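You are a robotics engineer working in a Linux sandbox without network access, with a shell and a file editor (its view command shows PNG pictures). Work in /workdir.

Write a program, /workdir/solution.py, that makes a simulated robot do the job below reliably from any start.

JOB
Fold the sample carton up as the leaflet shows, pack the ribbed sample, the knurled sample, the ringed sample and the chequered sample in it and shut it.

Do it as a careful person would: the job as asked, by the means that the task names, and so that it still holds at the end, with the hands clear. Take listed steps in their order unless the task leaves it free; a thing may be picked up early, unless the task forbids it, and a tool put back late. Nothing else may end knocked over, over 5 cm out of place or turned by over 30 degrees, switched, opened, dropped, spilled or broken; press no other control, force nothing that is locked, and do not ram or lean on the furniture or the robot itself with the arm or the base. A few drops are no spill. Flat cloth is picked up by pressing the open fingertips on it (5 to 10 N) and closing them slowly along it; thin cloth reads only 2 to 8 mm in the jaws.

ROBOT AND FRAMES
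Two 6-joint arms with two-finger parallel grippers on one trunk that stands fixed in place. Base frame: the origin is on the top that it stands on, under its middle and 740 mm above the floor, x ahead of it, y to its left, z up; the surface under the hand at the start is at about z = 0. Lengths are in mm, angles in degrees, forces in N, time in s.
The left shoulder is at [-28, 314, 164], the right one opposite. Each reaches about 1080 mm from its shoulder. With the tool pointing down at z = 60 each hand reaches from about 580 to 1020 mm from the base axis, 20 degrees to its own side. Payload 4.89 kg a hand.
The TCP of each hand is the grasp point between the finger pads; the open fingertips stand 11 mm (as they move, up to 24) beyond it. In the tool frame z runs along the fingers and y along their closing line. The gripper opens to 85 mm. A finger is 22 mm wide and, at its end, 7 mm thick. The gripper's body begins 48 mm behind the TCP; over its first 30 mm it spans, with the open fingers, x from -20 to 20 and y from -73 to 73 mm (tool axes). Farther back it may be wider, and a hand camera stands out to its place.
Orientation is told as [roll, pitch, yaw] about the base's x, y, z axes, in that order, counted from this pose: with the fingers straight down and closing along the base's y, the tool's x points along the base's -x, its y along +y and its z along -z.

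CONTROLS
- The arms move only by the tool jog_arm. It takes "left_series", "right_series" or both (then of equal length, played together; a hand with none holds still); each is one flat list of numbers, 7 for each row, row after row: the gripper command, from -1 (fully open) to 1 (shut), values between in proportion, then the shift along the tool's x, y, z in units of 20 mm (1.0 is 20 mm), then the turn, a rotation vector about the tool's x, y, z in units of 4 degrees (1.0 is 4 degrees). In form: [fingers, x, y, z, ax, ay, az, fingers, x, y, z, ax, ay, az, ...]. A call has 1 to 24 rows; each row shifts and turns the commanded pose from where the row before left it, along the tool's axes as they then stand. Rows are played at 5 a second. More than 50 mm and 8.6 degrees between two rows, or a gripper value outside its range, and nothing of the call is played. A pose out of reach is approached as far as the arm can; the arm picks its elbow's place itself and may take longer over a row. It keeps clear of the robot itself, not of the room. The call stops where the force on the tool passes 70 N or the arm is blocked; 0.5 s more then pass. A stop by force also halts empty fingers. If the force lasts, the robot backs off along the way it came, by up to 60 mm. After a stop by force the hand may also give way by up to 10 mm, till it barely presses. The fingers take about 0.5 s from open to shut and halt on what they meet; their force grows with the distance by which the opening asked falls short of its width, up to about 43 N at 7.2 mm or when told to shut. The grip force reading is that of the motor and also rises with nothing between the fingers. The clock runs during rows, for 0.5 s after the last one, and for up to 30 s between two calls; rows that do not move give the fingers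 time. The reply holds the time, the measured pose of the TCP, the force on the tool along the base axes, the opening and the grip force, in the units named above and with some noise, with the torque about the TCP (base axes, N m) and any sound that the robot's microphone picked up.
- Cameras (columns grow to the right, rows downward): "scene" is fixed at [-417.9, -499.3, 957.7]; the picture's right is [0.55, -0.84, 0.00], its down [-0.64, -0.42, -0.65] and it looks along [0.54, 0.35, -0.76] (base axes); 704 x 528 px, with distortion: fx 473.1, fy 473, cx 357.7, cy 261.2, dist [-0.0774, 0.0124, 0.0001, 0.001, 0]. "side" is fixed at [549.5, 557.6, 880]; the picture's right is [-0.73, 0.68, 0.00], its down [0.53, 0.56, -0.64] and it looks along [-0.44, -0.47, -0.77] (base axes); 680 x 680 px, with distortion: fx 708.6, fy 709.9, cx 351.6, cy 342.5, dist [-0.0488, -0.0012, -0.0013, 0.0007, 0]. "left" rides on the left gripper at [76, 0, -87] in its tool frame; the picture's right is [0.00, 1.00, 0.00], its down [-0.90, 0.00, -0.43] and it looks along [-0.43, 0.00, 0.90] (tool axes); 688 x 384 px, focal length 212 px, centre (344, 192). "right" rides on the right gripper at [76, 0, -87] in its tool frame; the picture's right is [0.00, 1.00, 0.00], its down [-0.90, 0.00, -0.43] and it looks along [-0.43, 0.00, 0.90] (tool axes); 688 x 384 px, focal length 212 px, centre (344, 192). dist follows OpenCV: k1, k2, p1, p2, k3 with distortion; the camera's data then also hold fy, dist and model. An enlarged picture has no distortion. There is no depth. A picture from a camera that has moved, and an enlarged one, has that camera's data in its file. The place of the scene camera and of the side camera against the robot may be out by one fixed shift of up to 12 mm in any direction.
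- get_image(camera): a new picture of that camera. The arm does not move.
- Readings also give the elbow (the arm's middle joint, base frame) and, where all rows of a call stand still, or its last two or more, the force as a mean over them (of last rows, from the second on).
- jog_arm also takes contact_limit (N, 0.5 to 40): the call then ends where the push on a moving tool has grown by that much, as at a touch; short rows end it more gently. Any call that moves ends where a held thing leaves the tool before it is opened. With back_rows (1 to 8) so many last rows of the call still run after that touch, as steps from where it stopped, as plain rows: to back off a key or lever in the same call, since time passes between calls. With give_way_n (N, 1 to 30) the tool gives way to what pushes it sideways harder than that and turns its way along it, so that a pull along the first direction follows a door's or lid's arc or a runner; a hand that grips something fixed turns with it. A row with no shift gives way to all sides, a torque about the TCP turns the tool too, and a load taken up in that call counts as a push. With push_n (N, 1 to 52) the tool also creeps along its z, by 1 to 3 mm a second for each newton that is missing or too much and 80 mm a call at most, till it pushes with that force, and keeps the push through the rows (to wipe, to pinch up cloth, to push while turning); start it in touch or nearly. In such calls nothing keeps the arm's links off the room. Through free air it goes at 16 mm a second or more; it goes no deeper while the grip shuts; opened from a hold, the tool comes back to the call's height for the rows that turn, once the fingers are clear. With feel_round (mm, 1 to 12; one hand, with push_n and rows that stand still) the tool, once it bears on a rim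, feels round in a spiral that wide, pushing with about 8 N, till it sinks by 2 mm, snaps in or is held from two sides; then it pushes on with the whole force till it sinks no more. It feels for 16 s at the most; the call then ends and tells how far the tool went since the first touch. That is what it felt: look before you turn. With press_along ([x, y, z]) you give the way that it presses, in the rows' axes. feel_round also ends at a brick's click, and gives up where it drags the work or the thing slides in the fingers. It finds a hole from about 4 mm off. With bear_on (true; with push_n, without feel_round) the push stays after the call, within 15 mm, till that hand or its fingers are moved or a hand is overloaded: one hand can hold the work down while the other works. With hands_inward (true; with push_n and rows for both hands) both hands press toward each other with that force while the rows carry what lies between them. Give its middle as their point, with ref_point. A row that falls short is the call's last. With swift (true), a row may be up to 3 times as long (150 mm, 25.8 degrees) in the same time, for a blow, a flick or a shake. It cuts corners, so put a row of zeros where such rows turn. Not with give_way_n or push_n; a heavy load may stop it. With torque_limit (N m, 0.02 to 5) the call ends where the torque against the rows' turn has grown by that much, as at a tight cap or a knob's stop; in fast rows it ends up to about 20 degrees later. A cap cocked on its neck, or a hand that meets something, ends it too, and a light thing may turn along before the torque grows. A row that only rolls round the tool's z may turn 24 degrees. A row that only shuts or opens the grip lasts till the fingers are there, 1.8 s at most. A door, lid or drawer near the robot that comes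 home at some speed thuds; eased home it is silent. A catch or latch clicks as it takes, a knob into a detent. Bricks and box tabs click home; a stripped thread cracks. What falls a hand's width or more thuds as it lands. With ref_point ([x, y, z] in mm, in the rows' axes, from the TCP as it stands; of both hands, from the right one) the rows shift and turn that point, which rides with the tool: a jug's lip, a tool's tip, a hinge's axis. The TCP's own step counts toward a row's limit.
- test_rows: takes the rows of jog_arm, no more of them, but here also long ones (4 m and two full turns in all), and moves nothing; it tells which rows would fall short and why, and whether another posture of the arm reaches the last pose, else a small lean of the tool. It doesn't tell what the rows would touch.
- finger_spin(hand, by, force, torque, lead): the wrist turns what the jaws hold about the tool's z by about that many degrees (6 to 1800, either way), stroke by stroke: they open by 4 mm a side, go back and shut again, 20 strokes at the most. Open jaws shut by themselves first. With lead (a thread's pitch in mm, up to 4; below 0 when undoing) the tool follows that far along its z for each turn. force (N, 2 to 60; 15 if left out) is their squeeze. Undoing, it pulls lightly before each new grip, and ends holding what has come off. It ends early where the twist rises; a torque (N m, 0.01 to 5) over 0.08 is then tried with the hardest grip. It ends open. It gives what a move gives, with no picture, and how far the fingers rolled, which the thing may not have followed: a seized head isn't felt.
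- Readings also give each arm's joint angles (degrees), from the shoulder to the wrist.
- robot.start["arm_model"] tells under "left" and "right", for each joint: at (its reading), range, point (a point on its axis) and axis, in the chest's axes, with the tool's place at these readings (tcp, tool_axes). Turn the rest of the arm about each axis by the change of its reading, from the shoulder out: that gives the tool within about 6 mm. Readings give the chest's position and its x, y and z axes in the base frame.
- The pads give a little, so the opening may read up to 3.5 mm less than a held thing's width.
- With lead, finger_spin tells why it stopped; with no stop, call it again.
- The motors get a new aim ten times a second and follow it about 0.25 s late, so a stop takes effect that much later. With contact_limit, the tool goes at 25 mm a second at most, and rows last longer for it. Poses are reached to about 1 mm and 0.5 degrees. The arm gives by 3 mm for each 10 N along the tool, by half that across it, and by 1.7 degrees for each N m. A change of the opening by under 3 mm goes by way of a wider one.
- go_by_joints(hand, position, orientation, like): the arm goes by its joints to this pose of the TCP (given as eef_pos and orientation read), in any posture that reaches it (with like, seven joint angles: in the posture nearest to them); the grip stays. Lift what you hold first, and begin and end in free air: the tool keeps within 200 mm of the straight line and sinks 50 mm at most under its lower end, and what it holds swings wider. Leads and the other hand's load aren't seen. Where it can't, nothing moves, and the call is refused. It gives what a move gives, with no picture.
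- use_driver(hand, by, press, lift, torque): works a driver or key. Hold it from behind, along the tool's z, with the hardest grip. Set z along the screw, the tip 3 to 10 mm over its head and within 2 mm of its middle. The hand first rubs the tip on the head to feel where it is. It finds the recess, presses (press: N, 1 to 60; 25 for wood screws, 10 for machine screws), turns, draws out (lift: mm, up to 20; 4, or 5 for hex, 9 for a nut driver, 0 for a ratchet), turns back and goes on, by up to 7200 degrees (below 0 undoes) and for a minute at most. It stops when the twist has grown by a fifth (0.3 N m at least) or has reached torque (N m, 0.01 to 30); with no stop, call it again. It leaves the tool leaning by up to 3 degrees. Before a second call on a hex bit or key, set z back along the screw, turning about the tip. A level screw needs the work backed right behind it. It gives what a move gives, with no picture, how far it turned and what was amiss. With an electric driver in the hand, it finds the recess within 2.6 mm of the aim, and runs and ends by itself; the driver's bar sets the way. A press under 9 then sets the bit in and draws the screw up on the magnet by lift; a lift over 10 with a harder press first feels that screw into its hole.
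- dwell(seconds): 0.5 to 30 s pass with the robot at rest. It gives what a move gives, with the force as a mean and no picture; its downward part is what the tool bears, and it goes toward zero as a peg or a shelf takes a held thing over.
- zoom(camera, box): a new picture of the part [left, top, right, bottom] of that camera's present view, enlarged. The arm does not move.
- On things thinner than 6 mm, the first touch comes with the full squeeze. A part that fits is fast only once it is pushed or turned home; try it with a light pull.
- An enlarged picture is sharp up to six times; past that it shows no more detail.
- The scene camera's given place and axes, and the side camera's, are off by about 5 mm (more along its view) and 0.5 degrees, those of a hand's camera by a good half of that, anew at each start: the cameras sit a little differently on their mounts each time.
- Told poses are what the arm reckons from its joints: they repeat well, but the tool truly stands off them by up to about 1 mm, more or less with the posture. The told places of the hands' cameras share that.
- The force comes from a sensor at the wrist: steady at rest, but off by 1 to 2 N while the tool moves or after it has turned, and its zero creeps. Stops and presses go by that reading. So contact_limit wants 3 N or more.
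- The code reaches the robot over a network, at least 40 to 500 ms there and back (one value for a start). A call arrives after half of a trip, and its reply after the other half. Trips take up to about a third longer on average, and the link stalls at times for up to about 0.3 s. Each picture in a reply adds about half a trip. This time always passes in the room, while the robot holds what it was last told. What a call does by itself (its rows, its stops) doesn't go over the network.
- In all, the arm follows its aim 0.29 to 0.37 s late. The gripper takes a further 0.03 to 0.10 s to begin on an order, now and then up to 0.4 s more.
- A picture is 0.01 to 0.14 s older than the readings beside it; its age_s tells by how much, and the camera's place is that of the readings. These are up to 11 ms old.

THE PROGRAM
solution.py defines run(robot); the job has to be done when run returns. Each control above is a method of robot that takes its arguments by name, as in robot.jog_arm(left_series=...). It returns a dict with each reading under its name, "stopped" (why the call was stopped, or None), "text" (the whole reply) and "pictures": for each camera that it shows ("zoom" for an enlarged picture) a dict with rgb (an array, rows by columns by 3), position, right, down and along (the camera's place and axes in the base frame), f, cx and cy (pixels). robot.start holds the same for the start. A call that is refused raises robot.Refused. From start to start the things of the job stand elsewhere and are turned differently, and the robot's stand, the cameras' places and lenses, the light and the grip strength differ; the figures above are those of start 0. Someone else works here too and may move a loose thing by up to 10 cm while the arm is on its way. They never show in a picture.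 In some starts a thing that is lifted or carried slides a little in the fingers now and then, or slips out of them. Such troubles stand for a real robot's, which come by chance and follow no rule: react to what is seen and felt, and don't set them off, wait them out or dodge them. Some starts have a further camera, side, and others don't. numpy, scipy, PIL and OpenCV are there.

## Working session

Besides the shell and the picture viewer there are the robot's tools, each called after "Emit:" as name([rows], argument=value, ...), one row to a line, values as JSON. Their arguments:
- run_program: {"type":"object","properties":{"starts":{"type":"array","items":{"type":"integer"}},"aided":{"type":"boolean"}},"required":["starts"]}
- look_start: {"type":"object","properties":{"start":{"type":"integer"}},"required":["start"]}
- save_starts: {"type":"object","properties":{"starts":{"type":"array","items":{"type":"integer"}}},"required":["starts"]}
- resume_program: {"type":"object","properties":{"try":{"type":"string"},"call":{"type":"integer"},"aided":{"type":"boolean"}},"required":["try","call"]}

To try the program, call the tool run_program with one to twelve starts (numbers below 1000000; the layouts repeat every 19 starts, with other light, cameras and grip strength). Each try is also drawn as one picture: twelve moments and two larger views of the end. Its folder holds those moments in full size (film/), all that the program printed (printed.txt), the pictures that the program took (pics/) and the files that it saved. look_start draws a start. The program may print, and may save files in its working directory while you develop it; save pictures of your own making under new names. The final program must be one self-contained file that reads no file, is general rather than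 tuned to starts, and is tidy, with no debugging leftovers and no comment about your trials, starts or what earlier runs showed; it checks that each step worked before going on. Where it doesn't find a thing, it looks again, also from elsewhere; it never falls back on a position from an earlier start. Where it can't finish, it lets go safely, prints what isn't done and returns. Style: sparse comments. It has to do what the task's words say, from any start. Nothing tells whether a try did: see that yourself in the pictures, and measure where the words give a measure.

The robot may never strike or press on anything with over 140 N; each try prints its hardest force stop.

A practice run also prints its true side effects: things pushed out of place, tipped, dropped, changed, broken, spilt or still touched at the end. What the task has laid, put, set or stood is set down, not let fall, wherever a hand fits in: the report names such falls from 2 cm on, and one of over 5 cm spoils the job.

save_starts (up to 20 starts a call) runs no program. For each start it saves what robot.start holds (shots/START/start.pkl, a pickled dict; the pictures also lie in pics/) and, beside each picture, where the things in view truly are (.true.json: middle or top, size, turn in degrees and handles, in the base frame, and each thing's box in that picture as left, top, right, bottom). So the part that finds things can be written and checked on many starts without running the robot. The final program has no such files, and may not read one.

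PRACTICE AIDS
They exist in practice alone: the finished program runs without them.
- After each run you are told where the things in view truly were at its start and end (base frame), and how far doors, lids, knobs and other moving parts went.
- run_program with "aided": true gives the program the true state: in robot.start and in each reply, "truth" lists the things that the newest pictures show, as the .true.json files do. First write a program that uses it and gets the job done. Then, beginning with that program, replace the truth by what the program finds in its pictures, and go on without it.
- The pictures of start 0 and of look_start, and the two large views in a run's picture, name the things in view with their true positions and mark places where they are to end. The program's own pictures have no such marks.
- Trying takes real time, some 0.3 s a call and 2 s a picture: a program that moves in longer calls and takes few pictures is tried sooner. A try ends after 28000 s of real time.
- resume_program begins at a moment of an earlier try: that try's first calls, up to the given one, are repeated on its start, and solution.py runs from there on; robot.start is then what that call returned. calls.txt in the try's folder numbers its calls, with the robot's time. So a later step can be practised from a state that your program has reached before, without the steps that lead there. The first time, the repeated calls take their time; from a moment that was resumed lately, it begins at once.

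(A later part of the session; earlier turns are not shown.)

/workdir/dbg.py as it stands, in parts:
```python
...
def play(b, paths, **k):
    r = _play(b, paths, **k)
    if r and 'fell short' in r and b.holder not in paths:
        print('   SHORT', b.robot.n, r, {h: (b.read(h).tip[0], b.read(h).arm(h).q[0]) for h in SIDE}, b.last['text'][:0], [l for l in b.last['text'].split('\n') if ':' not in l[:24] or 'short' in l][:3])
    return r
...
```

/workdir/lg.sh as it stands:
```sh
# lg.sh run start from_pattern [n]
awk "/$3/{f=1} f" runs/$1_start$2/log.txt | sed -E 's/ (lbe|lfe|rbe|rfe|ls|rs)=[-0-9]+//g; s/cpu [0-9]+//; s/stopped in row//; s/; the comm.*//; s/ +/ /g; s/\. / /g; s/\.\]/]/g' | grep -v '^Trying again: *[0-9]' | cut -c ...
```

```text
truly, at the end (base frame, mm): sample carton middle [139.0, 169.0, 2.0], turned -173.0 degrees; ribbed sample middle [204.0, -254.0, 16.0], turned -108.0 degrees; sample carton inside top [139.0, 168.0, 3.0], turned -173.0 degrees; knurled sample middle [275.0, -280.0, 16.0], turned -113.0 degrees; ringed sample middle [347.0, -307.0, 16.0], turned -109.0 degrees; chequered sample middle [418.0, -334.0, 16.0], turned -112.0 degrees; sample carton left lid wing middle [239.0, -11.0, 90.0], turned to 89.0 degrees (shut 90.0, open 0.0); sample carton lid middle [164.0, -28.0, 72.0], turned to -1.2 degrees (shut 90.0, open 0.0); sample carton lid flap middle [173.0, -99.0, 135.0], turned to 54.8 degrees (shut 90.0, open 0.0); sample carton left back ear middle [202.0, 91.0, 27.0], turned to 85.2 degrees (shut 90.0, open 0.0); sample carton right lid wing middle [87.0, -30.0, 90.0], turned to 92.8 degrees (shut 90.0, open 0.0); sample carton back wall middle [152.0, 62.0, 15.0], turned to 32.6 degrees (shut 90.0, open 0.0);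 sample carton left side middle [220.0, 180.0, 27.0], turned to 89.8 degrees (shut 90.0, open 0.0); sample carton right back ear middle [97.0, 78.0, 27.0], turned to 85.2 degrees (shut 90.0, open 0.0); sample carton wall top middle [128.0, 252.0, 53.0], turned to 81.0 degrees (shut 90.0, open 0.0); sample carton leaflet middle [453.0, 102.0, 133.0], turned -86.0 degrees
truly, parts that move: sample carton left back ear turns from 90 (shut) to 0 (open) degrees: 0 at the start, -29.7 to 154 on the way, 85.2 at the end; sample carton left lid wing turns from 90 (shut) to 0 (open) degrees: 0 at the start, 0 to 156.2 on the way, 89 at the end; sample carton left side turns from 90 (shut) to 0 (open) degrees: -0 at the start, -0 to 147.2 on the way, 89.8 at the end; sample carton lid turns from 90 (shut) to 0 (open) degrees: 0 at the start, -1.2 to 3.2 on the way, -1.2 at the end; sample carton back wall turns from 90 (shut) to 0 (open) degrees: -0 at the start, -1.6 to 38.8 on the way, 32.6 at the end; sample carton lid flap turns from 90 (shut) to 0 (open) degrees: 0 at the start, 0 to 102.4 on the way, 54.8 at the end; sample carton left front ear turns from 90 (shut) to 0 (open) degrees: -0 at the start, -29.7 to 156.2 on the way, 89.6 at the end; sample carton front wall turns from 90 (shut) to 0 (open) degrees: -0 at the start, -0.9 to 90.5 on the way, 89.5 at the end
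Not done: raise the back wall; pack the samples; shut the lid. Reason: the card does not stay folded.

start 46: the program ran to its end; ended at 1137 s after 468 calls; force stops 0; side effects: none; picture: runs/059_start46/film.png
truly, at the start (base frame, mm): sample carton middle [89.0, 235.0, 2.0], turned -155.0 degrees; ribbed sample middle [307.0, -166.0, 16.0], turned 154.0 degrees; sample carton inside top [90.0, 234.0, 3.0], turned -155.0 degrees; knurled sample middle [271.0, -233.0, 16.0], turned 149.0 degrees; ringed sample middle [234.0, -300.0, 16.0], turned 153.0 degrees; chequered sample middle [197.0, -366.0, 16.0], turned 150.0 degrees; sample carton leaflet middle [400.0, 143.0, 133.0], turned -83.0 degrees; sample carton left lid wing middle [270.0, 74.0, 2.0], turned to 0.0 degrees (shut 90.0, open 0.0)
truly, at the end (base frame, mm): sample carton middle [151.0, 212.0, 2.0], turned -178.0 degrees; ribbed sample middle [307.0, -166.0, 16.0], turned 154.0 degrees; sample carton inside top [151.0, 210.0, 3.0], turned -178.0 degrees; knurled sample middle [271.0, -233.0, 16.0], turned 149.0 degrees; ringed sample middle [234.0, -300.0, 16.0], turned 153.0 degrees; chequered sample middle [197.0, -366.0, 16.0], turned 150.0 degrees; sample carton left lid wing middle [235.0, 26.0, 94.0], turned to 90.7 degrees (shut 90.0, open 0.0); sample carton lid middle [158.0, 15.0, 75.0], turned to -2.6 degrees (shut 90.0, open 0.0); sample carton left back ear middle [207.0, 129.0, 27.0], turned to 85.5 degrees (shut 90.0, open 0.0); sample carton lid flap middle [161.0, -58.0, 140.0], turned to 44.2 degrees (shut 90.0, open 0.0); sample carton right lid wing middle [82.0, 21.0, 94.0], turned to 93.2 degrees (shut 90.0, open 0.0); sample carton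 back wall middle [155.0, 105.0, 16.0], turned to 35.4 degrees (shut 90.0, open 0.0); sample carton left side middle [233.0, 215.0, 27.0], turned to 89.8 degrees (shut 90.0, open 0.0); sample carton leaflet middle [400.0, 143.0, 133.0], turned -83.0 degrees; sample carton right back ear middle [101.0, 125.0, 27.0], turned to 85.4 degrees (shut 90.0, open 0.0); sample carton wall top middle [148.0, 296.0, 52.0], turned to 92.6 degrees (shut 90.0, open 0.0)
truly, parts that move: sample carton left lid wing turns from 90 (shut) to 0 (open) degrees: 0 at the start, 0 to 156.3 on the way, 90.7 at the end; sample carton left back ear turns from 90 (shut) to 0 (open) degrees: 0 at the start, -27.5 to 154.2 on the way, 85.5 at the end; sample carton left side turns from 90 (shut) to 0 (open) degrees: -0 at the start, -0 to 146.1 on the way, 89.8 at the end; sample carton back wall turns from 90 (shut) to 0 (open) degrees: -0 at the start, -4.8 to 36.1 on the way, 35.4 at the end; sample carton right back ear turns from 90 (shut) to 0 (open) degrees: 0 at the start, -27.9 to 154.3 on the way, 85.4 at the end; sample carton lid turns from 90 (shut) to 0 (open) degrees: 0 at the start, -6.9 to 10.7 on the way, -2.6 at the end; sample carton right side turns from 90 (shut) to 0 (open) degrees: -0 at the start, -0 to 146.8 on the way, 89.7 at the end; sample carton right lid wing turns from 90 (shut) to 0 (open) degrees: 0 at the start, 0 to 156.4 on the way, 93.2 at the end
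Not done: raise the back wall; pack the samples; shut the lid. Reason: the card does not stay folded.

start 49: the program ran to its end; ended at 909 s after 384 calls; force stops 0; side effects: none; picture: runs/059_start49/film.png
truly, at the start (base frame, mm): sample carton middle [110.0, 233.0, 2.0], turned 167.0 degrees; ribbed sample middle [389.0, -323.0, 16.0], turned 64.0 degrees; sample carton inside top [109.0, 231.0, 3.0], turned 167.0 degrees; knurled sample middle [322.0, -287.0, 16.0], turned 59.0 degrees; ringed sample middle [256.0, -250.0, 16.0], turned 63.0 degrees; chequered sample middle [189.0, -213.0, 16.0], turned 59.0 degrees; sample carton leaflet middle [443.0, 93.0, 133.0], turned -88.0 degrees; sample board middle [291.0, -269.0, 4.0], turned 61.0 degrees
truly, at the end (base frame, mm): sample carton middle [230.0, 276.0, 2.0], turned 164.0 degrees; ribbed sample middle [389.0, -323.0, 16.0], turned 64.0 degrees; sample carton inside top [229.0, 275.0, 3.0], turned 164.0 degrees; knurled sample middle [322.0, -287.0, 16.0], turned 59.0 degrees; ringed sample middle [256.0, -250.0, 16.0], turned 63.0 degrees; chequered sample middle [189.0, -213.0, 16.0], turned 59.0 degrees; sample carton left back ear middle [256.0, 180.0, 27.0], turned to 86.5 degrees (shut 90.0, open 0.0); sample carton left lid wing middle [242.0, 50.0, 51.0], turned to 92.8 degrees (shut 90.0, open 0.0); sample carton back wall middle [199.0, 173.0, 16.0], turned to 34.0 degrees (shut 90.0, open 0.0); sample carton left side middle [308.0, 253.0, 27.0], turned to 90.6 degrees (shut 90.0, open 0.0); sample carton leaflet middle [443.0, 93.0, 133.0], turned -88.0 degrees; sample carton lid middle [170.0, 74.0, 31.0], turned to -33.0 degrees (shut 90.0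, open 0.0); sample carton right back ear middle [156.0, 210.0, 26.0], turned to 87.8 degrees (shut 90.0, open 0.0); sample carton right lid wing middle [91.0, 95.0, 51.0], turned to 75.0 degrees (shut 90.0, open 0.0); sample carton wall top middle [253.0, 356.0, 52.0], turned to 91.9 degrees (shut 90.0, open 0.0); sample carton right side middle [152.0, 299.0, 27.0], turned to 91.5 degrees (shut 90.0, open 0.0)
truly, parts that move: sample carton left side turns from 90 (shut) to 0 (open) degrees: -0 at the start, -0 to 146.7 on the way, 90.6 at the end; sample carton left back ear turns from 90 (shut) to 0 (open) degrees: 0 at the start, -27.9 to 155.8 on the way, 86.5 at the end; sample carton left front ear turns from 90 (shut) to 0 (open) degrees: -0 at the start, -27.9 to 155.2 on the way, 89.6 at the end; sample carton back wall turns from 90 (shut) to 0 (open) degrees: -0 at the start, -0.7 to 55.8 on the way, 34 at the end; sample carton right back ear turns from 90 (shut) to 0 (open) degrees: 0 at the start, -27.9 to 150.3 on the way, 87.8 at the end; sample carton right side turns from 90 (shut) to 0 (open) degrees: -0 at the start, -0 to 146.8 on the way, 91.5 at the end; sample carton lid turns from 90 (shut) to 0 (open) degrees: 0 at the start, -33 to 0.4 on the way, -33 at the end; sample carton left lid wing turns from 90 (shut) to 0 (open) degrees: 0 at the start, 0 to 155.8 on the way, 92.8 at the end
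Not done: raise the back wall; pack the samples; shut the lid. Reason: the card does not stay folded.
```

```bash
cd /workdir; for s in 31 36 39 44; do echo == $s; sh lg.sh 059 $s 'plan back' 10 | sed -E 's/ (llw|rlw|lf|wt|iw|fw)=[-0-9]+//g'; done; echo; for s in 31 32 33 34 35 36 37 38 39 44 46 49; do echo "== $s $(awk '/plan back/{exit} /STOP|Trying|SHORT|thin|^view/' runs/059_start$s/log.txt | grep -v 'left the tool' | cut -c1-170)"; done
```

```text
== 31
[327 t754] plan back right [134 135 24] cost 0 room 21 legs 3 
[337 t774] look l [134 136 23] off [ 0 1 -1] Fmax 1
[337 t774] plan back right [134 136 23] cost 0 room 21 legs 1 
 SHORT 350 the left arm fell short {'left': (array([156.5, 233.7, 80.8]), array([ 22.8, -31.6, 146 , 99.3, 89.9, -133.9]
[353 t815] look l [135 137 24] off [1 1 1] bw=35 Fmax 6
[353 t815] plan back right [135 137 24] cost 0 room 20 legs 1 
 SHORT 366 the left arm fell short {'left': (array([110.2, 211 , 77.5]), array([ 30.1, -19.3, 141.3, 92.4, 85.3, -37 ]))
[369 t855] look l [137 139 24] off [2 2 0] bw=36 Fmax 25
[369 t855] plan back right [137 139 24] cost 0 room 10 legs 1 
[385 t895] look l [135 138 24] off [-2 -1 0] bw=36 Fmax 11
== 36
[327 t844] plan back right [161 134 2] cost 0 room 31 legs 1 
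 SHORT 339 the left arm fell short {'left': (array([125.8, 213.7, 80.3]), array([ 54.3, -32.5, 149.8, 114.2, 104.6, 56.6
[342 t884] look l [160 135 2] off [-1 1 0] bw=36 Fmax 16
[342 t884] plan back right [160 135 2] cost 0 room 31 legs 1 
 SHORT 355 the left arm fell short {'left': (array([125.9, 214.4, 80 ]), array([ 54.6, -32.5, 149.9, 114.4, 105 , 57 ]))
[358 t928] look l [159 140 2] off [-1 5 0] bw=34 lid=-11 Fmax 18
[358 t928] plan back right [159 140 2] cost 0 room 13 legs 1 
 SHORT 370 the left arm fell short {'left': (array([215.2, 226.7, 63.7]), array([ 13.5, -22.9, 145.2, 107.8, 86.2, -75.2
[373 t968] look r [154 221 4] off [-5 81 2] bw=31 lid=-37 Fmax 11
[373 t968] plan back right [174 201 4] cost 8 room 20 legs 2 
== 39
[323 t817] plan back right [191 138 1] cost 0 room 30 legs 1 
 heard 330 click, click
 SHORT 335 the left arm fell short {'left': (array([157 , 217.2, 78.7]), array([ 47.4, -32.1, 150.5, 117.5, 104.9, -41 ]
[338 t859] look l [191 139 0] off [ 0 1 -1] bw=38 Fmax 9
[338 t859] plan back right [191 139 0] cost 0 room 24 legs 1 
Trying again: MOVED [ 1 -7 -6]
[347 t880] look l [192 132 -7] off [ 1 -7 -7] bw=35 Fmax 5
[347 t880] plan back right [192 132 -7] cost 0 room 28 legs 1 
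 SHORT 360 the left arm fell short {'left': (array([170 , 215.6, 77.4]), array([ 45 , -32.5, 151.6, 121 , 104.6, -51.9])
[363 t925] look l [191 137 -7] off [-1 5 0] bw=36 lid=-3 Fmax 21
== 44
[333 t785] plan back right [141 162 14] cost 0 room 23 legs 2 
[343 t807] look l [142 163 14] off [1 1 0] Fmax 3
[343 t807] plan back right [142 163 14] cost 0 room 22 legs 1 
 heard 351 click, click
 SHORT 356 the left arm fell short {'left': (array([ 58.1, 228.8, 82.9]), array([ 89.2, -30 , 151.7, 114.5, 119.1, -75.3
[358 t847] look l [140 163 14] off [-2 0 0] bw=38 Fmax 8
[358 t847] plan back right [140 163 14] cost 0 room 23 legs 1 
Trying again: MOVED [-16 24 -1]
[368 t869] look l [124 187 13] off [-16 24 -1] bw=39 Fmax 13
[368 t869] plan back right [124 187 13] cost 8 room 20 legs 1 

== 31    SHORT 44 the left arm fell short {'left': (array([ 31.9, 246.7,  25.7]), array([ 91.2, -15.8, 152.6, 119. , 114.3,  83.1])), 'right': (array([180.5, 159.2,  86.1]), ar
   SHORT 66 the right arm fell short {'left': (array([-28.9, 239.3,  87.4]), array([ 82.8, -31.6, 145.2,  99.4,  95. ,  70.6])), 'right': (array([108.9, 136.3,  19.8]), a
   SHORT 83 the right arm fell short {'left': (array([72.5, 93.5, 65. ]), array([ 47.8,  -4.5, 134.3, 104.6,  73.3,  31.2])), 'right': (array([ 53. , -98.9,  24.2]), arra
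   SHORT 111 the left arm fell short {'left': (array([ 31.5, 230.7,  22.5]), array([ 72. , -25.1, 154.9, 119.2, 100.4,  46.1])), 'right': (array([102.4, 223.3,  64.5]), a
   SHORT 112 the right arm fell short {'left': (array([ 31.5, 230.6,  22.5]), array([ 72. , -25. , 154.8, 119.2, 100.5,  46.2])), 'right': (array([ 504.4, -377.8,  273.9]
view the right arm fell short
   SHORT 137 the right arm fell short {'left': (array([ 23.6, 107. ,  64.6]), array([ 71.2, -17.1, 145.1, 128. ,  89.7,  34. ])), 'right': (array([-30.4, -92.6,  22.3]), 
   SHORT 163 the left arm fell short {'left': (array([-34. , 131. ,  24.3]), array([ 107.7,   -0.5,  150.2,  152.2,  119.9, -139.9])), 'right': (array([201.8, 214.2,  64.
   SHORT 182 the right arm fell short {'left': (array([312.8, 275.7,  40.2]), array([  2.3, -18.5, 150.3, 132. ,  90. ,  25.3])), 'right': (array([134.8, 154.3,  18.9]), 
   SHORT 185 the right arm fell short {'left': (array([399.1, 540.1, 310. ]), array([-41.4, -22. , 109.4,  87.7,  90. , -41.2])), 'right': (array([ 398.5, -538.6,  315.5]
view the right arm fell short
   SHORT 209 the left arm fell short {'left': (array([ 84.3, 186.7,  21.9]), array([ 67.4, -17.4, 153.7, 132.2, 104.5,  16. ])), 'right': (array([207.3, 171.9,  19.8]), a
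   SHORT 267 the left arm fell short {'left': (array([179.3,   1.3,  19.9]), array([  56.1,    8.1,  131.7,  140.1,   89.9, -116.1])), 'right': (array([ 191.9, -165.9,   
   SHORT 290 the right arm fell short {'left': (array([248.1, -37.1,  79. ]), array([  52. ,    8.8,  118.8,  127.8,   90.3, -119.9])), 'right': (array([ 115.9, -124.6,  
   SHORT 323 the left arm fell short {'left': (array([184.8, -52.3,  18.1]), array([  55.7,   11.8,  135.2,  160.7,   83.7, -114.3])), 'right': (array([  52.9, -135.1,   
== 32    SHORT 42 the left arm fell short {'left': (array([-16.8, 172.5,  21.5]), array([106.5,  -5.1, 151.5, 141.6, 119.4,   9.8])), 'right': (array([145.4, 149.9,  86.4]), ar
   SHORT 73 the right arm fell short {'left': (array([-31.2, 241.2,  88.2]), array([ 86.3, -31.4, 145.2, 100.3,  96.8,  64.1])), 'right': (array([ 87.6, 114.6,  19.3]), a
   SHORT 90 the left arm fell short {'left': (array([ 70.8, 214.3,  25. ]), array([ 85. , -13.1, 154.1, 130.5, 118.5,  65.7])), 'right': (array([108.1, 229.4,  65.1]), ar
   SHORT 115 the left arm fell short {'left': (array([ -9.8, 231.6,  24.3]), array([ 87.6, -23.7, 154.6, 122.3, 102.3,  81.6])), 'right': (array([ 45.2, 114.5,  64.6]), a
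   SHORT 137 the left arm fell short {'left': (array([-34.6,  70.9,  27.4]), array([ 77.1,  -8. , 153.3, 157.9,  82.1, -31.5])), 'right': (array([ -11.6, -103.2,    1.9])
Trying again: the left arm fell short
   SHORT 165 the left arm fell short {'left': (array([-13.3, 197.5,  21.9]), array([ 106.9,   -8. ,  152.1,  135.3,  118.9, -162. ])), 'right': (array([140.6, 182. ,  65.
   SHORT 188 the right arm fell short {'left': (array([ 29.8, 115. ,  65.6]), array([ 80.3, -19.2, 151.1, 142. , 101.6,  48.4])), 'right': (array([-15.3, -88.5,  22.4]), 
   SHORT 217 the right arm fell short {'left': (array([276.7, 268.5,  40.4]), array([   4.5,  -25.1,  153.3,  128.2,   90. , -131.7])), 'right': (array([127.7, 119.4,  18
   SHORT 231 the left arm fell short {'left': (array([ 61.7, 182.2,  21.6]), array([ 72.2, -15.5, 151.9, 129.9, 103.7,  27. ])), 'right': (array([185.5, 179.9,  19.3]), a
   SHORT 259 the left arm fell short {'left': (array([ 42.4,  54.8, 290.1]), array([ 69.8, -15. , 105.8,  81.3,  88.1,  23.5])), 'right': (array([185.3, 180. ,  81. ]), a
view the left arm fell short
   SHORT 261 the right arm fell short {'left': (array([ 42.4,  54.7, 290.1]), array([ 69.8, -15. , 105.9,  81.4,  88.1,  23.6])), 'right': (array([185.4, 180. ,  84. ]), 
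   SHORT 262 the right arm fell short {'left': (array([ 42.4,  54.7, 290.1]), array([ 69.8, -15. , 105.9,  81.4,  88.1,  23.6])), 'right': (array([185.4, 180. ,  83.9]), 
   SHORT 293 the left arm fell short {'left': (array([174.7,  72.5,  22.1]), array([  50.2,   -1.4,  141.5,  139.9,   90. , -130.8])), 'right': (array([162.5, -95.6,  79.
   SHORT 323 the left arm fell short {'left': (array([146. ,  64.2,  20.9]), array([ 44.4,  -6.3, 151.3, 152.2,  76.9,  29.3])), 'right': (array([228.8, -23.9,  79.6]), a
   SHORT 354 the right arm fell short {'left': (array([ 63.4, 141. ,  80.2]), array([ 60.4, -27.5, 147.3, 120. ,  89.9,  44.8])), 'right': (array([184.2,  36. ,  18.9]), 
== 33 view there is no clear way for the arms
   SHORT 17 the right arm fell short {'left': (array([400.6, 539.9, 308.1]), array([-41.1, -21.4, 109.2,  87.5,  90.1, -41.3])), 'right': (array([ 92.1, 101.7, 274.3]), a
view the right arm fell short
   SHORT 18 the right arm fell short {'left': (array([400.7, 539.9, 308.1]), array([-41.1, -21.4, 109.2,  87.5,  90.1, -41.3])), 'right': (array([ 84.9, 104.8, 253.7]), a
view the right arm fell short
   SHORT 51 the left arm fell short {'left': (array([-24.3, 209.1,  26. ]), array([110.5, -10.5, 153.1, 134.6, 119. , -74.3])), 'right': (array([134.4, 158.8,  87.1]), ar
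   SHORT 81 the right arm fell short {'left': (array([-30. , 263.6,  88.8]), array([ 85.1, -37. , 147.1,  96.6,  96.7,  63.7])), 'right': (array([ 90.5, 139.9,  19.4]), a
   SHORT 97 the left arm fell short {'left': (array([ 13.8, 203.8,  24.6]), array([ 84.1, -20.8, 154.7, 129.2, 104.3,  62.8])), 'right': (array([ 99.7, 228.9,  64.7]), ar
   SHORT 121 the right arm fell short {'left': (array([82.7, 95.1, 64.9]), array([ 52. , -12. , 139.8, 116.8,  79.5,  44. ])), 'right': (array([ 78. , -98.7,  24.2]), arr
   SHORT 156 the right arm fell short {'left': (array([ 30.4, 105.6,  65.1]), array([ 77.7, -19.6, 152.2, 145.3,  98.3,  33.8])), 'right': (array([142.7, 114.6,  20.1]), 
   SHORT 182 the left arm fell short {'left': (array([-42.1, 200.5,  22. ]), array([  98.6,  -16.7,  153.7,  134.1,  104.3, -167.7])), 'right': (array([206.1, 205.2,  65.
   SHORT 203 the left arm fell short {'left': (array([ 95.4, 208.4,  25.4]), array([ 42.1, -22.4, 151.8, 114.2,  90.2, -45.3])), 'right': (array([330.9, 220.4,  39.7]), a
   SHORT 229 the right arm fell short {'left': (array([183.5, 193.8,  18.6]), array([ 30.1, -22.5, 156.6, 134.4,  90.1, -56. ])), 'right': (array([ 46.2, 138.5,  19.5]), 
Trying again: the tabs do not click home
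   SHORT 304 the left arm fell short {'left': (array([188.7,  22.5,  20.4]), array([ 53.5,   5.9, 134.2, 140.2,  90.3, -48.7])), 'right': (array([  85.4, -127.1,   80.3])
   SHORT 323 the left arm fell short {'left': (array([120. ,  44.5,  24.4]), array([ 37.8,  -1.4, 145.1, 133.3,  61.7, -66.5])), 'right': (array([234.8, -60.9,  80.7]), a
   SHORT 355 the left arm fell short {'left': (array([231.8,   7.1,  20.1]), array([  49.9,    9.5,  129.7,  139.3,   89.9, -113.1])), 'right': (array([ 117.6, -103.9,   
== 34    SHORT 54 the right arm fell short {'left': (array([ 58.8, 147.7,  87.8]), array([ 60.8, -30.1, 147.1, 117.3,  90. ,  73.8])), 'right': (array([217. , 141.7,  20.9]), a
   SHORT 85 the right arm fell short {'left': (array([233.5, 193.6,  86.9]), array([ 24.5, -26.7, 145.9, 119.3,  90. ,  36.1])), 'right': (array([ 88.7, 123.7,  16.6]), a
   SHORT 99 the right arm fell short {'left': (array([167.7, 123.8,  65.4]), array([ 45. , -16.9, 144.7, 127.7,  90.2,  57. ])), 'right': (array([137.6, -78.9,  21.6]), a
Trying again: the fold is out of reach
Trying again: the fold is out of reach
   SHORT 159 the right arm fell short {'left': (array([148.5, 210.8,  65.5]), array([ 30.1, -25.8, 146.4, 105.8,  89.4,   1.9])), 'right': (array([  -8.2, -112. ,   22.4]
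   SHORT 184 the right arm fell short {'left': (array([20.5, 88.6, 65.2]), array([ 77.5, -17.5, 151.5, 147.9,  95.1,  19.8])), 'right': (array([134.7,  73.3,  21.1]), arr
   SHORT 209 the right arm fell short {'left': (array([172.6, 166.3,  65.4]), array([ 37.2, -25.4, 149.1, 123.6,  90. , -64.9])), 'right': (array([244.1,  67.1,  18.8]), 
   SHORT 229 the left arm fell short {'left': (array([115.7, 146.5,  22.7]), array([ 49.7, -17.8, 153.4, 135.7,  89.9, -52. ])), 'right': (array([283.1,  68. ,  40.4]), a
   SHORT 243 the left arm fell short {'left': (array([ 58.3, 195.8,  25.3]), array([ 85.8,  -7.9, 148.4, 125. , 115.9,  77.3])), 'right': (array([159.3,  92.6,  20. ]), a
   SHORT 300 the left arm fell short {'left': (array([174.5,  32.1,  21.2]), array([  54.1,    4. ,  136.3,  140.5,   89.9, -122.8])), 'right': (array([ 173. , -135. ,   
   SHORT 321 the right arm fell short {'left': (array([238.4, -12.4,  80.3]), array([  50.9,    5.2,  122.8,  128.1,   90. , -126. ])), 'right': (array([135.4, -84.7,  22
   SHORT 352 the left arm fell short {'left': (array([223.1,  -1.8,  19.1]), array([  47.7,    7.5,  140.8,  162.1,   83.6, -113.8])), 'right': (array([ 107.3, -103.1,   
== 35    SHORT 21 the right arm fell short {'left': (array([399.6, 540.6, 309.6]), array([-41.1, -21.8, 109.4,  87.8,  90.3, -40.9])), 'right': (array([103.3, 104.5, 257.5]), a
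view the right arm fell short
   SHORT 22 the right arm fell short {'left': (array([400.1, 539.1, 310.5]), array([-41.1, -21.5, 109. ,  87.2,  90.1, -40.9])), 'right': (array([103.4, 104.4, 257.6]), a
view the right arm fell short
   SHORT 43 the right arm fell short {'left': (array([215.3, 195.6,  87.1]), array([  25.4,  -29.9,  147.1,  117.2,   89.6, -143.2])), 'right': (array([ 65.7, 156.7,  15.
   SHORT 74 the right arm fell short {'left': (array([ 62.7, 150.6,  87.4]), array([ 59.7, -30.5, 147.3, 116.7,  90.1,  71. ])), 'right': (array([222.1, 139.2,  15.7]), a
   SHORT 90 the right arm fell short {'left': (array([212.9, 121.3,  65. ]), array([ 39.6, -12.9, 142.2, 129.3,  90.3,  50.6])), 'right': (array([179.1, -80.9,  20.8]), a
   SHORT 116 the right arm fell short {'left': (array([192.6, 258.1,  65. ]), array([  7.8, -16.6, 142. ,  95.5,  88.2,   3.2])), 'right': (array([ 186.4, -101. ,   20.2]
   SHORT 142 the right arm fell short {'left': (array([130.9, 108.9,  65. ]), array([ 52.3, -16.1, 144.2, 128. ,  90. ,  33.7])), 'right': (array([135.8, -95.6,  21.6]), 
   STOP 157 stopped in row 17 (right hand): the force on the tool passed its limit at 70 N (the readin
Trying again: stopped in row 17 (right hand): the force on the tool passed its limit at 70 N (the readings are from after the stop); the commanded pose is now the measure
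   SHORT 173 the left arm fell short {'left': (array([ -4.5, 145.7,  24.3]), array([ 103. ,   -3.7,  153.8,  153.7,  120. , -141.8])), 'right': (array([224.9, 246.3,  65.
   SHORT 193 the right arm fell short {'left': (array([334.4, 307.3,  40.3]), array([ -4.6, -17.3, 149.6, 132.4,  89.9,  21.6])), 'right': (array([192.5, 186.6,  18.7]), 
   SHORT 209 the right arm fell short {'left': (array([339.3, 289.6,  64.9]), array([ -0.6, -18.6, 145.6, 127.1,  90.1, -64.8])), 'right': (array([253.6,  73. , 129. ]), 
Trying again: the right arm fell short
   SHORT 224 the right arm fell short {'left': (array([220.9, 231.3,  20. ]), array([ 16.6, -25.9, 157.6, 131.9,  89.8, -47.5])), 'right': (array([157. , 103.3,  19.1]), 
   SHORT 267 the left arm fell short {'left': (array([199.4,  10.2,  20.3]), array([ 53.1,   7.8, 131.8, 139.5,  89.9, -53.9])), 'right': (array([  84. , -128.7,   80.5])
   SHORT 287 the left arm fell short {'left': (array([126.7,  38.7,  23.4]), array([ 50.3,  -3.2, 148.6, 153.9,  77.3, -55.5])), 'right': (array([238.8, -75.8,  79.8]), a
   SHORT 318 the left arm fell short {'left': (array([281. , -26.1,  19.3]), array([  48. ,   15.5,  121.8,  137.2,   89.9, -134.9])), 'right': (array([138.4, -75.3,  80.
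== 36    SHORT 47 the right arm fell short {'left': (array([ -7.5, 150.2,  86.8]), array([ 75.3, -28.4, 146.6, 118.3,  90. , -70.5])), 'right': (array([106.5, 176.9,  15.2]), a
< truncated lines 129-137 >
...[143.4,   5.6,  24.5]), array([ 42.2,   3.5, 153.6, 172.9,  63.9, -57. ])), 'right': (array([225.1, -98.3,  80.1]), a
   SHORT 323 the left arm fell short {'left': (array([208.4, -61. ,  17.7]), array([  52.6,   13.4,  132.3,  157.9,   81.4, -124.4])), 'right': (array([  67.2, -125.6,   
== 37 Trying again: the fold is out of reach
   SHORT 75 the left arm fell short {'left': (array([ 41.8, 189.9,  24.2]), array([ 74.6, -16.2, 150.7, 125.1, 102. ,  -6.5])), 'right': (array([204.5, 154.8,  86.9]), ar
   SHORT 107 the right arm fell short {'left': (array([ 29.8, 156.7,  86.7]), array([ 66.2, -31.6, 147.8, 116.1,  90. , -90.5])), 'right': (array([196.8, 149.9,  15.4]), 
   SHORT 121 the right arm fell short {'left': (array([192.3, 129.5,  64.4]), array([ 40.4, -16.3, 144.6, 128.5,  89.7,  62.6])), 'right': (array([235. , -60.1,  20.7]), 
   SHORT 145 the right arm fell short {'left': (array([183. , 253.9,  66.1]), array([ 10.5, -17. , 142. ,  95.1,  88.5,   2.1])), 'right': (array([ 152.6, -103.1,   21.3]
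   SHORT 171 the right arm fell short {'left': (array([112.4, 105.1,  64.9]), array([ 65.9, -16.3, 149.6, 143.1, 101.6,  49.7])), 'right': (array([126.5, -98.1,  21.3]), 
   STOP 192 stopped in row 11 (right hand): the force on the tool passed its limit at 70 N (the readin
Trying again: stopped in row 11 (right hand): the force on the tool passed its limit at 70 N (the readings are from after the stop); the commanded pose is now the measure
   SHORT 213 the right arm fell short {'left': (array([ 62.8, 199.6,  65. ]), array([ 71.4, -29.5, 151.5, 119.1, 104.5, -79.5])), 'right': (array([294.5, -80.9,  20. ]), 
   SHORT 242 the right arm fell short {'left': (array([288.5, 275.9,  40.4]), array([   2.3,  -23.5,  152.6,  128.9,   89.9, -133.7])), 'right': (array([160.2, 148.4,  17
   SHORT 257 the left arm fell short {'left': (array([ 73.3, 189.6,  21.4]), array([ 69. , -17.1, 152.9, 129.7, 103.9,  24.2])), 'right': (array([168.4, 217.2,  24.4]), a
   SHORT 298 the left arm fell short {'left': (array([186.1,  38.3,  20.4]), array([  52.3,    3.9,  136.5,  140.4,   90.1, -128.8])), 'right': (array([ 173.6, -128.3,   
   SHORT 318 the right arm fell short {'left': (array([246.7, -10.8,  80.3]), array([  50.1,    5.6,  122.2,  127.7,   90.3, -131.1])), 'right': (array([141.2, -79.6,  22
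   SHORT 349 the left arm fell short {'left': (array([256.5,  13.4,  19.7]), array([  47. ,   10.1,  129.3,  139.7,   90. , -119. ])), 'right': (array([131.9, -69.3,  81.
== 38 view there is no clear way for the arms
   SHORT 50 the left arm fell short {'left': (array([ -5.2, 215.2,  23.2]), array([ 87.8, -20.7, 154. , 126.3, 103.3, -16.2])), 'right': (array([140.7, 148.4,  86.3]), ar
Trying again: the fold is out of reach
   SHORT 91 the right arm fell short {'left': (array([-22.7, 221.9,  88.4]), array([ 86.3, -28.1, 144.1, 103.4,  98.4,  57.4])), 'right': (array([113.5, 140.3,  20.4]), a
   SHORT 106 the right arm fell short {'left': (array([120.6, 195.4,  64.5]), array([ 37.1, -25.1, 146.3, 106.3,  88.1,   7. ])), 'right': (array([-24.2, -93. ,  21.5]), 
   SHORT 131 the left arm fell short {'left': (array([177.9, 254.8,  22.8]), array([ 13.8, -25.4, 153.6, 113.2,  90.3, -91.3])), 'right': (array([99.5, 72.3, 64.4]), arra
   SHORT 155 the right arm fell short {'left': (array([ 69.5, 119.6,  64.8]), array([ 61.9, -20. , 146.6, 126.7,  90.1,  31.6])), 'right': (array([ 39.4, -84.9,  23.5]), 
   SHORT 180 the left arm fell short {'left': (array([ 52.8, 221.8,  25. ]), array([ 87.7, -12.3, 151.9, 124.4, 116.6,  76.4])), 'right': (array([167.5, 184.8,  64.7]), a
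   SHORT 199 the left arm fell short {'left': (array([ 23.6, 187.7,  24.6]), array([  51. ,  -27.7,  155. ,  115.4,   81.2, -144.2])), 'right': (array([272.9,  82.1,  40.
   SHORT 222 the left arm fell short {'left': (array([ 34. , 239.3,  24.6]), array([ 91.2, -14.5, 152.4, 120.9, 114.9,  81.3])), 'right': (array([130.5, 132.4,  20.4]), a
   SHORT 266 the left arm fell short {'left': (array([164.9,  69.6,  21.3]), array([  51.9,   -1.3,  141.6,  140.2,   90.1, -112.3])), 'right': (array([201.9, -95.2,  79.
   SHORT 290 the right arm fell short {'left': (array([238.2,  34. ,  82.2]), array([ 34. ,  -9.1, 151.9, 166.9,  71.1,  54.2])), 'right': (array([158.1, -53.7,  20.2]), 
   SHORT 320 the left arm fell short {'left': (array([197.3,  41. ,  19.7]), array([ 50.8,   4.2, 136.2, 140.3,  90.1, -98.5])), 'right': (array([ 99. , -76.5,  81.5]), a
== 39    SHORT 18 the right arm fell short {'left': (array([400.3, 539.7, 308.7]), array([-41. , -21.4, 109.1,  87.4,  90.3, -41.1])), 'right': (array([146.8,  62.1, 217. ]), a
view the right arm fell short
   SHORT 19 the right arm fell short {'left': (array([400.4, 539.7, 308.7]), array([-41. , -21.4, 109.1,  87.4,  90.3, -41.1])), 'right': (array([146.2,  63.1, 218.4]), a
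view the right arm fell short
   SHORT 20 the right arm fell short {'left': (array([400.4, 539.7, 308.7]), array([-41. , -21.4, 109.1,  87.4,  90.3, -41.1])), 'right': (array([146.2,  63.1, 218.4]), a
view the right arm fell short
   SHORT 21 the right arm fell short {'left': (array([400.4, 539.7, 308.7]), array([-41. , -21.4, 109.1,  87.4,  90.3, -41.1])), 'right': (array([146.2,  63.1, 218.4]), a
view the right arm fell short
   SHORT 22 the right arm fell short {'left': (array([400.4, 539.7, 308.7]), array([-41. , -21.4, 109.1,  87.4,  90.3, -41.1])), 'right': (array([146.2,  63.1, 218.4]), a
view the right arm fell short
   SHORT 47 the right arm fell short {'left': (array([275.9, 153.5,  87.2]), array([ 28.3, -14.4, 138.9, 124.3,  90.3,  -1.6])), 'right': (array([115.4, 167.9,  17.3]), a
   SHORT 69 the right arm fell short {'left': (array([ 61.2, 211.3,  88.3]), array([ 67.1, -30.8, 146.1, 105.9, 101.7,  39.2])), 'right': (array([172. ,  94.2,  13.9]), a
   SHORT 85 the right arm fell short {'left': (array([235.7, 231.1,  64.9]), array([ 15.8, -30.7, 151.3, 120.7,  90. , -14.2])), 'right': (array([ 68.2, -85.7,  22.6]), a
   SHORT 100 the left arm fell short {'left': (array([299.7, 302.7,  24. ]), array([ -6.8, -11.8, 146. , 119.7,  87.6, -36.3])), 'right': (array([150.6,  88.5,  64.9]), a
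   SHORT 115 the right arm fell short {'left': (array([ 98.3, 123.1,  65. ]), array([ 56.2, -20.2, 146.6, 126.3,  90.1,  25.2])), 'right': (array([ 64.8, -81.1,  23.4]), 
   SHORT 141 the left arm fell short {'left': (array([ -1.8, 173.7,  21.9]), array([  88.7,  -13.7,  151.7,  134.4,  104.5, -166. ])), 'right': (array([240.7, 228.6,  64.
   SHORT 160 the right arm fell short {'left': (array([359.3, 270.5,  41. ]), array([  2.8,  -9.9, 144.7, 135. ,  89.9,  18.1])), 'right': (array([166.9, 175.8,  17.1]), 
thin 9.1
   SHORT 175 the right arm fell short {'left': (array([236.5, 239.4,  19. ]), array([ 13.9, -23.7, 156.9, 133.2,  90.2, -61.1])), 'right': (array([138.8, 164.1,  15.3]), 
Trying again: the tabs do not click home
   SHORT 241 the right arm fell short {'left': (array([185.3,  13.1,   2.3]), array([ 54.7,   9.6, 133.8, 143.3,  90.2, -50.3])), 'right': (array([  93.7, -171.7,    2.2]
Trying again: the right arm fell short
   SHORT 265 the left arm fell short {'left': (array([183.7,  12.8,  20.1]), array([ 54.8,   6.9, 133.1, 140.2,  90.1, -50. ])), 'right': (array([  79.1, -133.6,   80.8])
   SHORT 288 the left arm fell short {'left': (array([115.1,  38.2,  24.4]), array([ 39.6,   0. , 143.4, 132.1,  62. , -68.2])), 'right': (array([227.8, -74.2,  79.8]), a
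   SHORT 319 the left arm fell short {'left': (array([231.9, -58.2,  17.5]), array([  49.7,   13.9,  131.3,  156.7,   80.4, -129.2])), 'right': (array([  91.1, -118.1,   
== 44    SHORT 18 the right arm fell short {'left': (array([400.6, 539.6, 310.6]), array([-41. , -21.6, 109.1,  87.6,  90.2, -41.1])), 'right': (array([156. ,  89.5, 206.6]), a
view the right arm fell short
   SHORT 50 the right arm fell short {'left': (array([ 88.4, 134.6,  87.2]), array([ 56.4, -26.3, 145.6, 119.2,  89.9,  56.4])), 'right': (array([243.9,  99.1,  19.4]), a
   SHORT 84 the right arm fell short {'left': (array([288.2, 163.2,  86.6]), array([ 25.3, -14.5, 139.1, 124.6,  89.9,  24.4])), 'right': (array([132.2,  99. ,  18.2]), a
   SHORT 100 the left arm fell short {'left': (array([240.1, 334.6,  22.5]), array([ -8.9,  -8.6, 144.6, 106.3,  94.7, -98.6])), 'right': (array([207.2,  80.2,  65. ]), a
   SHORT 113 the right arm fell short {'left': (array([207.3, 245.3,  65.3]), array([ 10.8, -26.9, 147. , 105.6,  87.8,   9.8])), 'right': (array([ 213.8, -111.4,   21.4]
   SHORT 139 the right arm fell short {'left': (array([165.6, 101.2,  65.5]), array([ 48. , -13.1, 142.3, 129.2,  89.9,  47.1])), 'right': (array([232.6, -91.6,  21. ]), 
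   SHORT 164 the right arm fell short {'left': (array([ 36. , 202.9,  64.6]), array([ 77.7, -29. , 151. , 117.7, 104.1, -72.9])), 'right': (array([266.7, -78.4,  20.9]), 
   SHORT 195 the right arm fell short {'left': (array([281. , 280.4,  41.1]), array([  1. , -26.1, 153.5, 127.2,  89.6,  45.4])), 'right': (array([109.5, 110.7,  19.7]), 
   SHORT 211 the left arm fell short {'left': (array([ 65.1, 193.9,  22.7]), array([ 70.4, -18.5, 153.4, 128.8, 103.7,  25.1])), 'right': (array([188.2, 191.8,  21.7]), a
Trying again: the tabs do not click home
   SHORT 277 the left arm fell short {'left': (array([178. ,  17.9,  21.5]), array([  54.8,    5.9,  133.9,  139.8,   89.8, -111.5])), 'right': (array([ 210.2, -147. ,   
   SHORT 297 the right arm fell short {'left': (array([252.3, -13.8,  80.2]), array([  49.5,    6.2,  121.6,  127.6,   89.6, -116.4])), 'right': (array([ 128.9, -114.2,  
   SHORT 329 the left arm fell short {'left': (array([207. , -20.1,  19.2]), array([  54.9,   11.6,  127.4,  139.4,   90.3, -111.1])), 'right': (array([  83.1, -109. ,   
== 46    SHORT 20 the right arm fell short {'left': (array([399.1, 539.9, 310.8]), array([-41.2, -21.8, 109.2,  87.5,  90.2, -40.9])), 'right': (array([ 98.8,  89.4, 282.2]), a
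view the right arm fell short
   SHORT 21 the right arm fell short {'left': (array([399.1, 539.8, 310.8]), array([-41.3, -21.8, 109.2,  87.4,  90.1, -41. ])), 'right': (array([100.5,  91. , 282.3]), a
view the right arm fell short
   SHORT 22 the right arm fell short {'left': (array([400.5, 540.2, 309.7]), array([-41.2, -21.6, 109.2,  87.7,  90.1, -41.4])), 'right': (array([100.4,  91. , 282.3]), a
view the right arm fell short
   SHORT 23 the right arm fell short {'left': (array([400.5, 540.2, 309.8]), array([-41.2, -21.6, 109.2,  87.6,  90.1, -41.4])), 'right': (array([101.8,  91. , 282.3]), a
view the right arm fell short
   SHORT 70 the left arm fell short {'left': (array([-32.7, 183. ,  25. ]), array([111. ,  -7.2, 153.4, 143.7, 119.9,  50. ])), 'right': (array([141. , 196.5,  86.2]), ar
   SHORT 99 the right arm fell short {'left': (array([-12.1, 232.2,  87.9]), array([ 84. , -31.4, 145.7, 102.3,  99.3,  53.2])), 'right': (array([120.7, 147.2,  20. ]), a
   SHORT 114 the right arm fell short {'left': (array([130.8, 202.4,  64.3]), array([ 35.1, -25.1, 146.3, 106.2,  89.3,   3. ])), 'right': (array([-32. , -83.4,  22.2]), 
   SHORT 139 the right arm fell short {'left': (array([ 86.4, 100.2,  64.4]), array([ 50.2, -13.8, 141.4, 117.6,  79. ,  47.3])), 'right': (array([ 93. , -92.2,  21.2]), 
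   SHORT 174 the left arm fell short {'left': (array([-19.1, 210.2,  21.3]), array([ 108.5,   -9. ,  152.1,  132.6,  118.1, -158.7])), 'right': (array([135.5, 196.6,  64.
   SHORT 208 the right arm fell short {'left': (array([ 32. , 120.8,  64.8]), array([ 68.8, -20.1, 146.7, 126.7,  89.9,  36.6])), 'right': (array([ -4.2, -82.3,  21.3]), 
   SHORT 236 the right arm fell short {'left': (array([250.1, 236.5,  40.4]), array([ 13.2, -25.2, 153.3, 128. ,  89.7,  41.2])), 'right': (array([ 43.4, 118.7,  20.2]), 
   SHORT 251 the left arm fell short {'left': (array([ 19.2, 161.3,  22.4]), array([ 68.3, -21.9, 155.4, 133.4,  90.1,   6.3])), 'right': (array([138.9, 176.2,  21.6]), a
Trying again: the left arm fell short
   SHORT 312 the left arm fell short {'left': (array([182.4,  26.5,  21.2]), array([  53.8,    5. ,  135. ,  140.2,   90.1, -113.1])), 'right': (array([ 181.7, -147. ,   
   SHORT 335 the right arm fell short {'left': (array([254.4,  -7.3,  80.1]), array([ 49. ,   5.5, 122.4, 127.8,  90. ,  61.7])), 'right': (array([ 125.7, -107.2,   22.7]
   SHORT 365 the left arm fell short {'left': (array([200.7,  -0.9,  21.5]), array([  45.3,    5.7,  139.3,  152. ,   76.6, -106.1])), 'right': (array([ 135.8, -103.1,   
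== 49    SHORT 16 the right arm fell short {'left': (array([400.1, 539.9, 310.3]), array([-41. , -21.5, 109. ,  87.4,  90.3, -41.2])), 'right': (array([166.1, 124.5, 210.9]), a
view the right arm fell short
   SHORT 17 the right arm fell short {'left': (array([400.1, 539.9, 310.2]), array([-41.3, -21.7, 109.2,  87.5,  89.9, -40.9])), 'right': (array([166.4, 124.6, 211. ]), a
view the right arm fell short
   SHORT 18 the right arm fell short {'left': (array([400.1, 539.7, 309.2]), array([-41.3, -21.7, 109.3,  87.6,  89.9, -41.5])), 'right': (array([166.4, 124.6, 210.9]), a
view the right arm fell short
   SHORT 45 the left arm fell short {'left': (array([ 57.8, 237.7,  25.3]), array([  85.6,  -15.6,  153.7,  122.9,  116.3, -103.6])), 'right': (array([216.4, 208.3,  85.8
   SHORT 75 the right arm fell short {'left': (array([ 59.1, 202.2,  87.6]), array([ 68.1, -28.5, 145.1, 106.8, 101.2,  41.2])), 'right': (array([174. ,  86.8,  15. ]), a
   SHORT 90 the right arm fell short {'left': (array([233.3, 227.7,  64.9]), array([ 17. , -30.4, 151.3, 121. ,  90.2, -10.9])), 'right': (array([ 77.1, -95.9,  24.1]), a
   SHORT 105 the left arm fell short {'left': (array([293.3, 300.5,  22.3]), array([-17.1, -21.1, 153.2, 121.4,  79.4, -46.1])), 'right': (array([150.7,  82.6,  64.6]), a
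   SHORT 119 the right arm fell short {'left': (array([101. , 111.1,  64.9]), array([ 57. , -17.9, 145.5, 128. ,  90.1,  28.6])), 'right': (array([ 74.1, -92.5,  21.3]), 
   SHORT 145 the left arm fell short {'left': (array([-33.2, 106.2,  22.5]), array([105.8,   2.6, 149.9, 159.4, 119.3, 121.3])), 'right': (array([198.5, 204. ,  65.2]), a
   SHORT 164 the right arm fell short {'left': (array([313.5, 251.4,  40.3]), array([  7.6, -15.3, 148.2, 132.7,  90.1,  24.7])), 'right': (array([124.7, 150.1,  18. ]), 
   SHORT 190 the right arm fell short {'left': (array([193.5, 210.4,  18.9]), array([ 25.1, -25.1, 157.5, 132.5,  90.2, -33. ])), 'right': (array([142.8,  76.9,  19.1]), 
   SHORT 233 the left arm fell short {'left': (array([199.5,  44.9,  20.9]), array([ 50. ,   3.6, 136.6, 140.1,  89.9, -51. ])), 'right': (array([ 128.7, -112. ,   79.9])
   SHORT 254 the left arm fell short {'left': (array([122.2,  64.7,  23.2]), array([ 48.6,  -7.9, 152.8, 154.2,  78.3, -51.3])), 'right': (array([246.2, -38.8,  80.1]), a
   SHORT 287 the left arm fell short {'left': (array([282.7,  -9.1,  19.2]), array([  46.6,   14. ,  123.9,  137.7,   90.2, -130.5])), 'right': (array([144.3, -73.1,  80.
```

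```bash
cd /workdir
sed -i "s/if r and 'fell short' in r and b.holder not in paths:/if r and 'fell short' in r and k.get('step') != 12:/" dbg.py
grep -n -A14 "def lift_path" runs/043_start1/solution.py | cut -c1-170; grep -n -A12 "def raise_lid\|def lift_lid\|def lift(" runs/043_start1/solution.py | cut -c1-170 | head -30; grep -h -B1 "^view the" runs/059_start{33,35,39,44,46,49,31,32}/log.txt | grep SHORT | sed -E "s/.*SHORT ([0-9]+) the (\w+).*'left': (.*), 'right': (.*)\}.*/\2 \4/; s/array//g; s/ +/ /g" | uniq | cut -c1-90
```

```text
454:def lift_path(s, cam, first, last):
455-    """A pinch on a wing, which pivots between the pads, swings the lid and the back wall up."""
456-    def step(a, lean, w=0., off=0.):
457-        R = tool(Y * cam, Y, lean)
458-        return on_lid(V(s * 74, -240, 34), min(a, 90), max(0, a - 90)) + R[:, 2] * (9 - off), R, w
459-    up = [step(a, first + (last - first) * a / 92) for a in np.linspace(0, 92, 20)]
460-    back = [step(92 - a, last - a) for a in (0, 0, 7, 14, 21, 28, 35)]
461-    return Path([step(0, first, 30, 40), step(0, first, 30), *[step(0, first)] * 3, *up, *back,
462-                 *[step(57, last - 35, 30)] * 3, step(57, last - 35, 30, 45)])
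463-
464-
465-def lid_pose(u, R, lid):
466-    """One open finger bears on the lid; the other comes to stand behind the back wall."""
467-    ahead = R[:, 1] * np.sign(R[1, 1])
468-    r = np.interp(lid, [0, 30, 68, 90], [141, 70, 69, 64])
887:    def raise_lid(self, task, W, way):
888-        path = way['path'].placed(self.place)
889-        self.must({W: path[1:5]}, step=20); show(self, W, '  pinch', 'lid bw llw rlw')
890-        self.must({W: path[5:26]}); show(self, W, '  up', 'lid bw llw rlw')
891-        self.last = self.robot.dwell(seconds=8)
892-        self.must({W: path[26:]}); show(self, W, '  free', 'lid bw llw rlw')
893-
894-    def shut_lid(self, task, W, way):
895-        H, (u, R), K = OTHER[W], way['args'], 'lid bw lf llw rlw'
896-        lid = lambda angles: Path(x for a in angles for x in lid_pose(u, R, a)).placed(self.place)
897-        self.must({W: way['path'][1:].placed(self.place)}); show(self, W, '  over', K)
898-        self.release(); show(self, W, '  let go', K)
899-        self.shape, self.holder = task.shapes[-1], W
right (([ 92.1, 101.7, 274.3]), ([ 74.9, -0.9, 100.5, 106.8, 96.3, -138.4]))
right (([ 84.9, 104.8, 253.7]), ([ 75.8, -0.1, 102.8, 110.1, 96.4, -138.9]))
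right (([103.3, 104.5, 257.5]), ([ 70.4, 0.2, 100.9, 106. , 89.7, -99.6]))
right (([103.4, 104.4, 257.6]), ([ 70.4, 0.2, 100.9, 106. , 89.8, -99.6]))
right (([146.8, 62.1, 217. ]), ([ 68.9, 2.1, 103.4, 102.8, 99. , -71. ]))
right (([146.2, 63.1, 218.4]), ([ 69. , 2.1, 103.2, 102.7, 98.9, -71.4]))
right (([146.2, 63.1, 218.4]), ([ 69. , 2.1, 103.2, 102.7, 98.9, -71.5]))
right (([156. , 89.5, 206.6]), ([ 69.5, 3.2, 105.6, 112.3, 99.9, -109.6]))
right (([ 98.8, 89.4, 282.2]), ([ 74.2, -1.3, 99. , 102.5, 97. , -121. ]))
right (([100.5, 91. , 282.3]), ([ 73.8, -1.4, 99.2, 103.1, 96.5, -113.7]))
right (([100.4, 91. , 282.3]), ([ 73.8, -1.4, 99.2, 103.1, 96.5, -113.8]))
right (([101.8, 91. , 282.3]), ([ 73.7, -1.3, 99. , 102.9, 96.6, -112.4]))
right (([166.1, 124.5, 210.9]), ([ 68. , 5.2, 104. , 117.2, 96.1, -140.8]))
right (([166.4, 124.6, 211. ]), ([ 67.9, 5.1, 104. , 117.3, 96. , -140.7]))
right (([166.4, 124.6, 210.9]), ([ 67.9, 5.1, 104. , 117.3, 96. , -140.7]))
right (([ 504.4, -377.8, 273.9]), ([-16.5, -10.2, 106.7, 96.6, 83. , -52.9]))
right (([ 398.5, -538.6, 315.5]), ([-41.3, -22.1, 108.7, 86.8, 89.9, -41.1]))
left (([185.3, 180. , 81. ]), ([ 65.7, 23.2, 99.1, 122.3, 90.3, -68.3]))
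```

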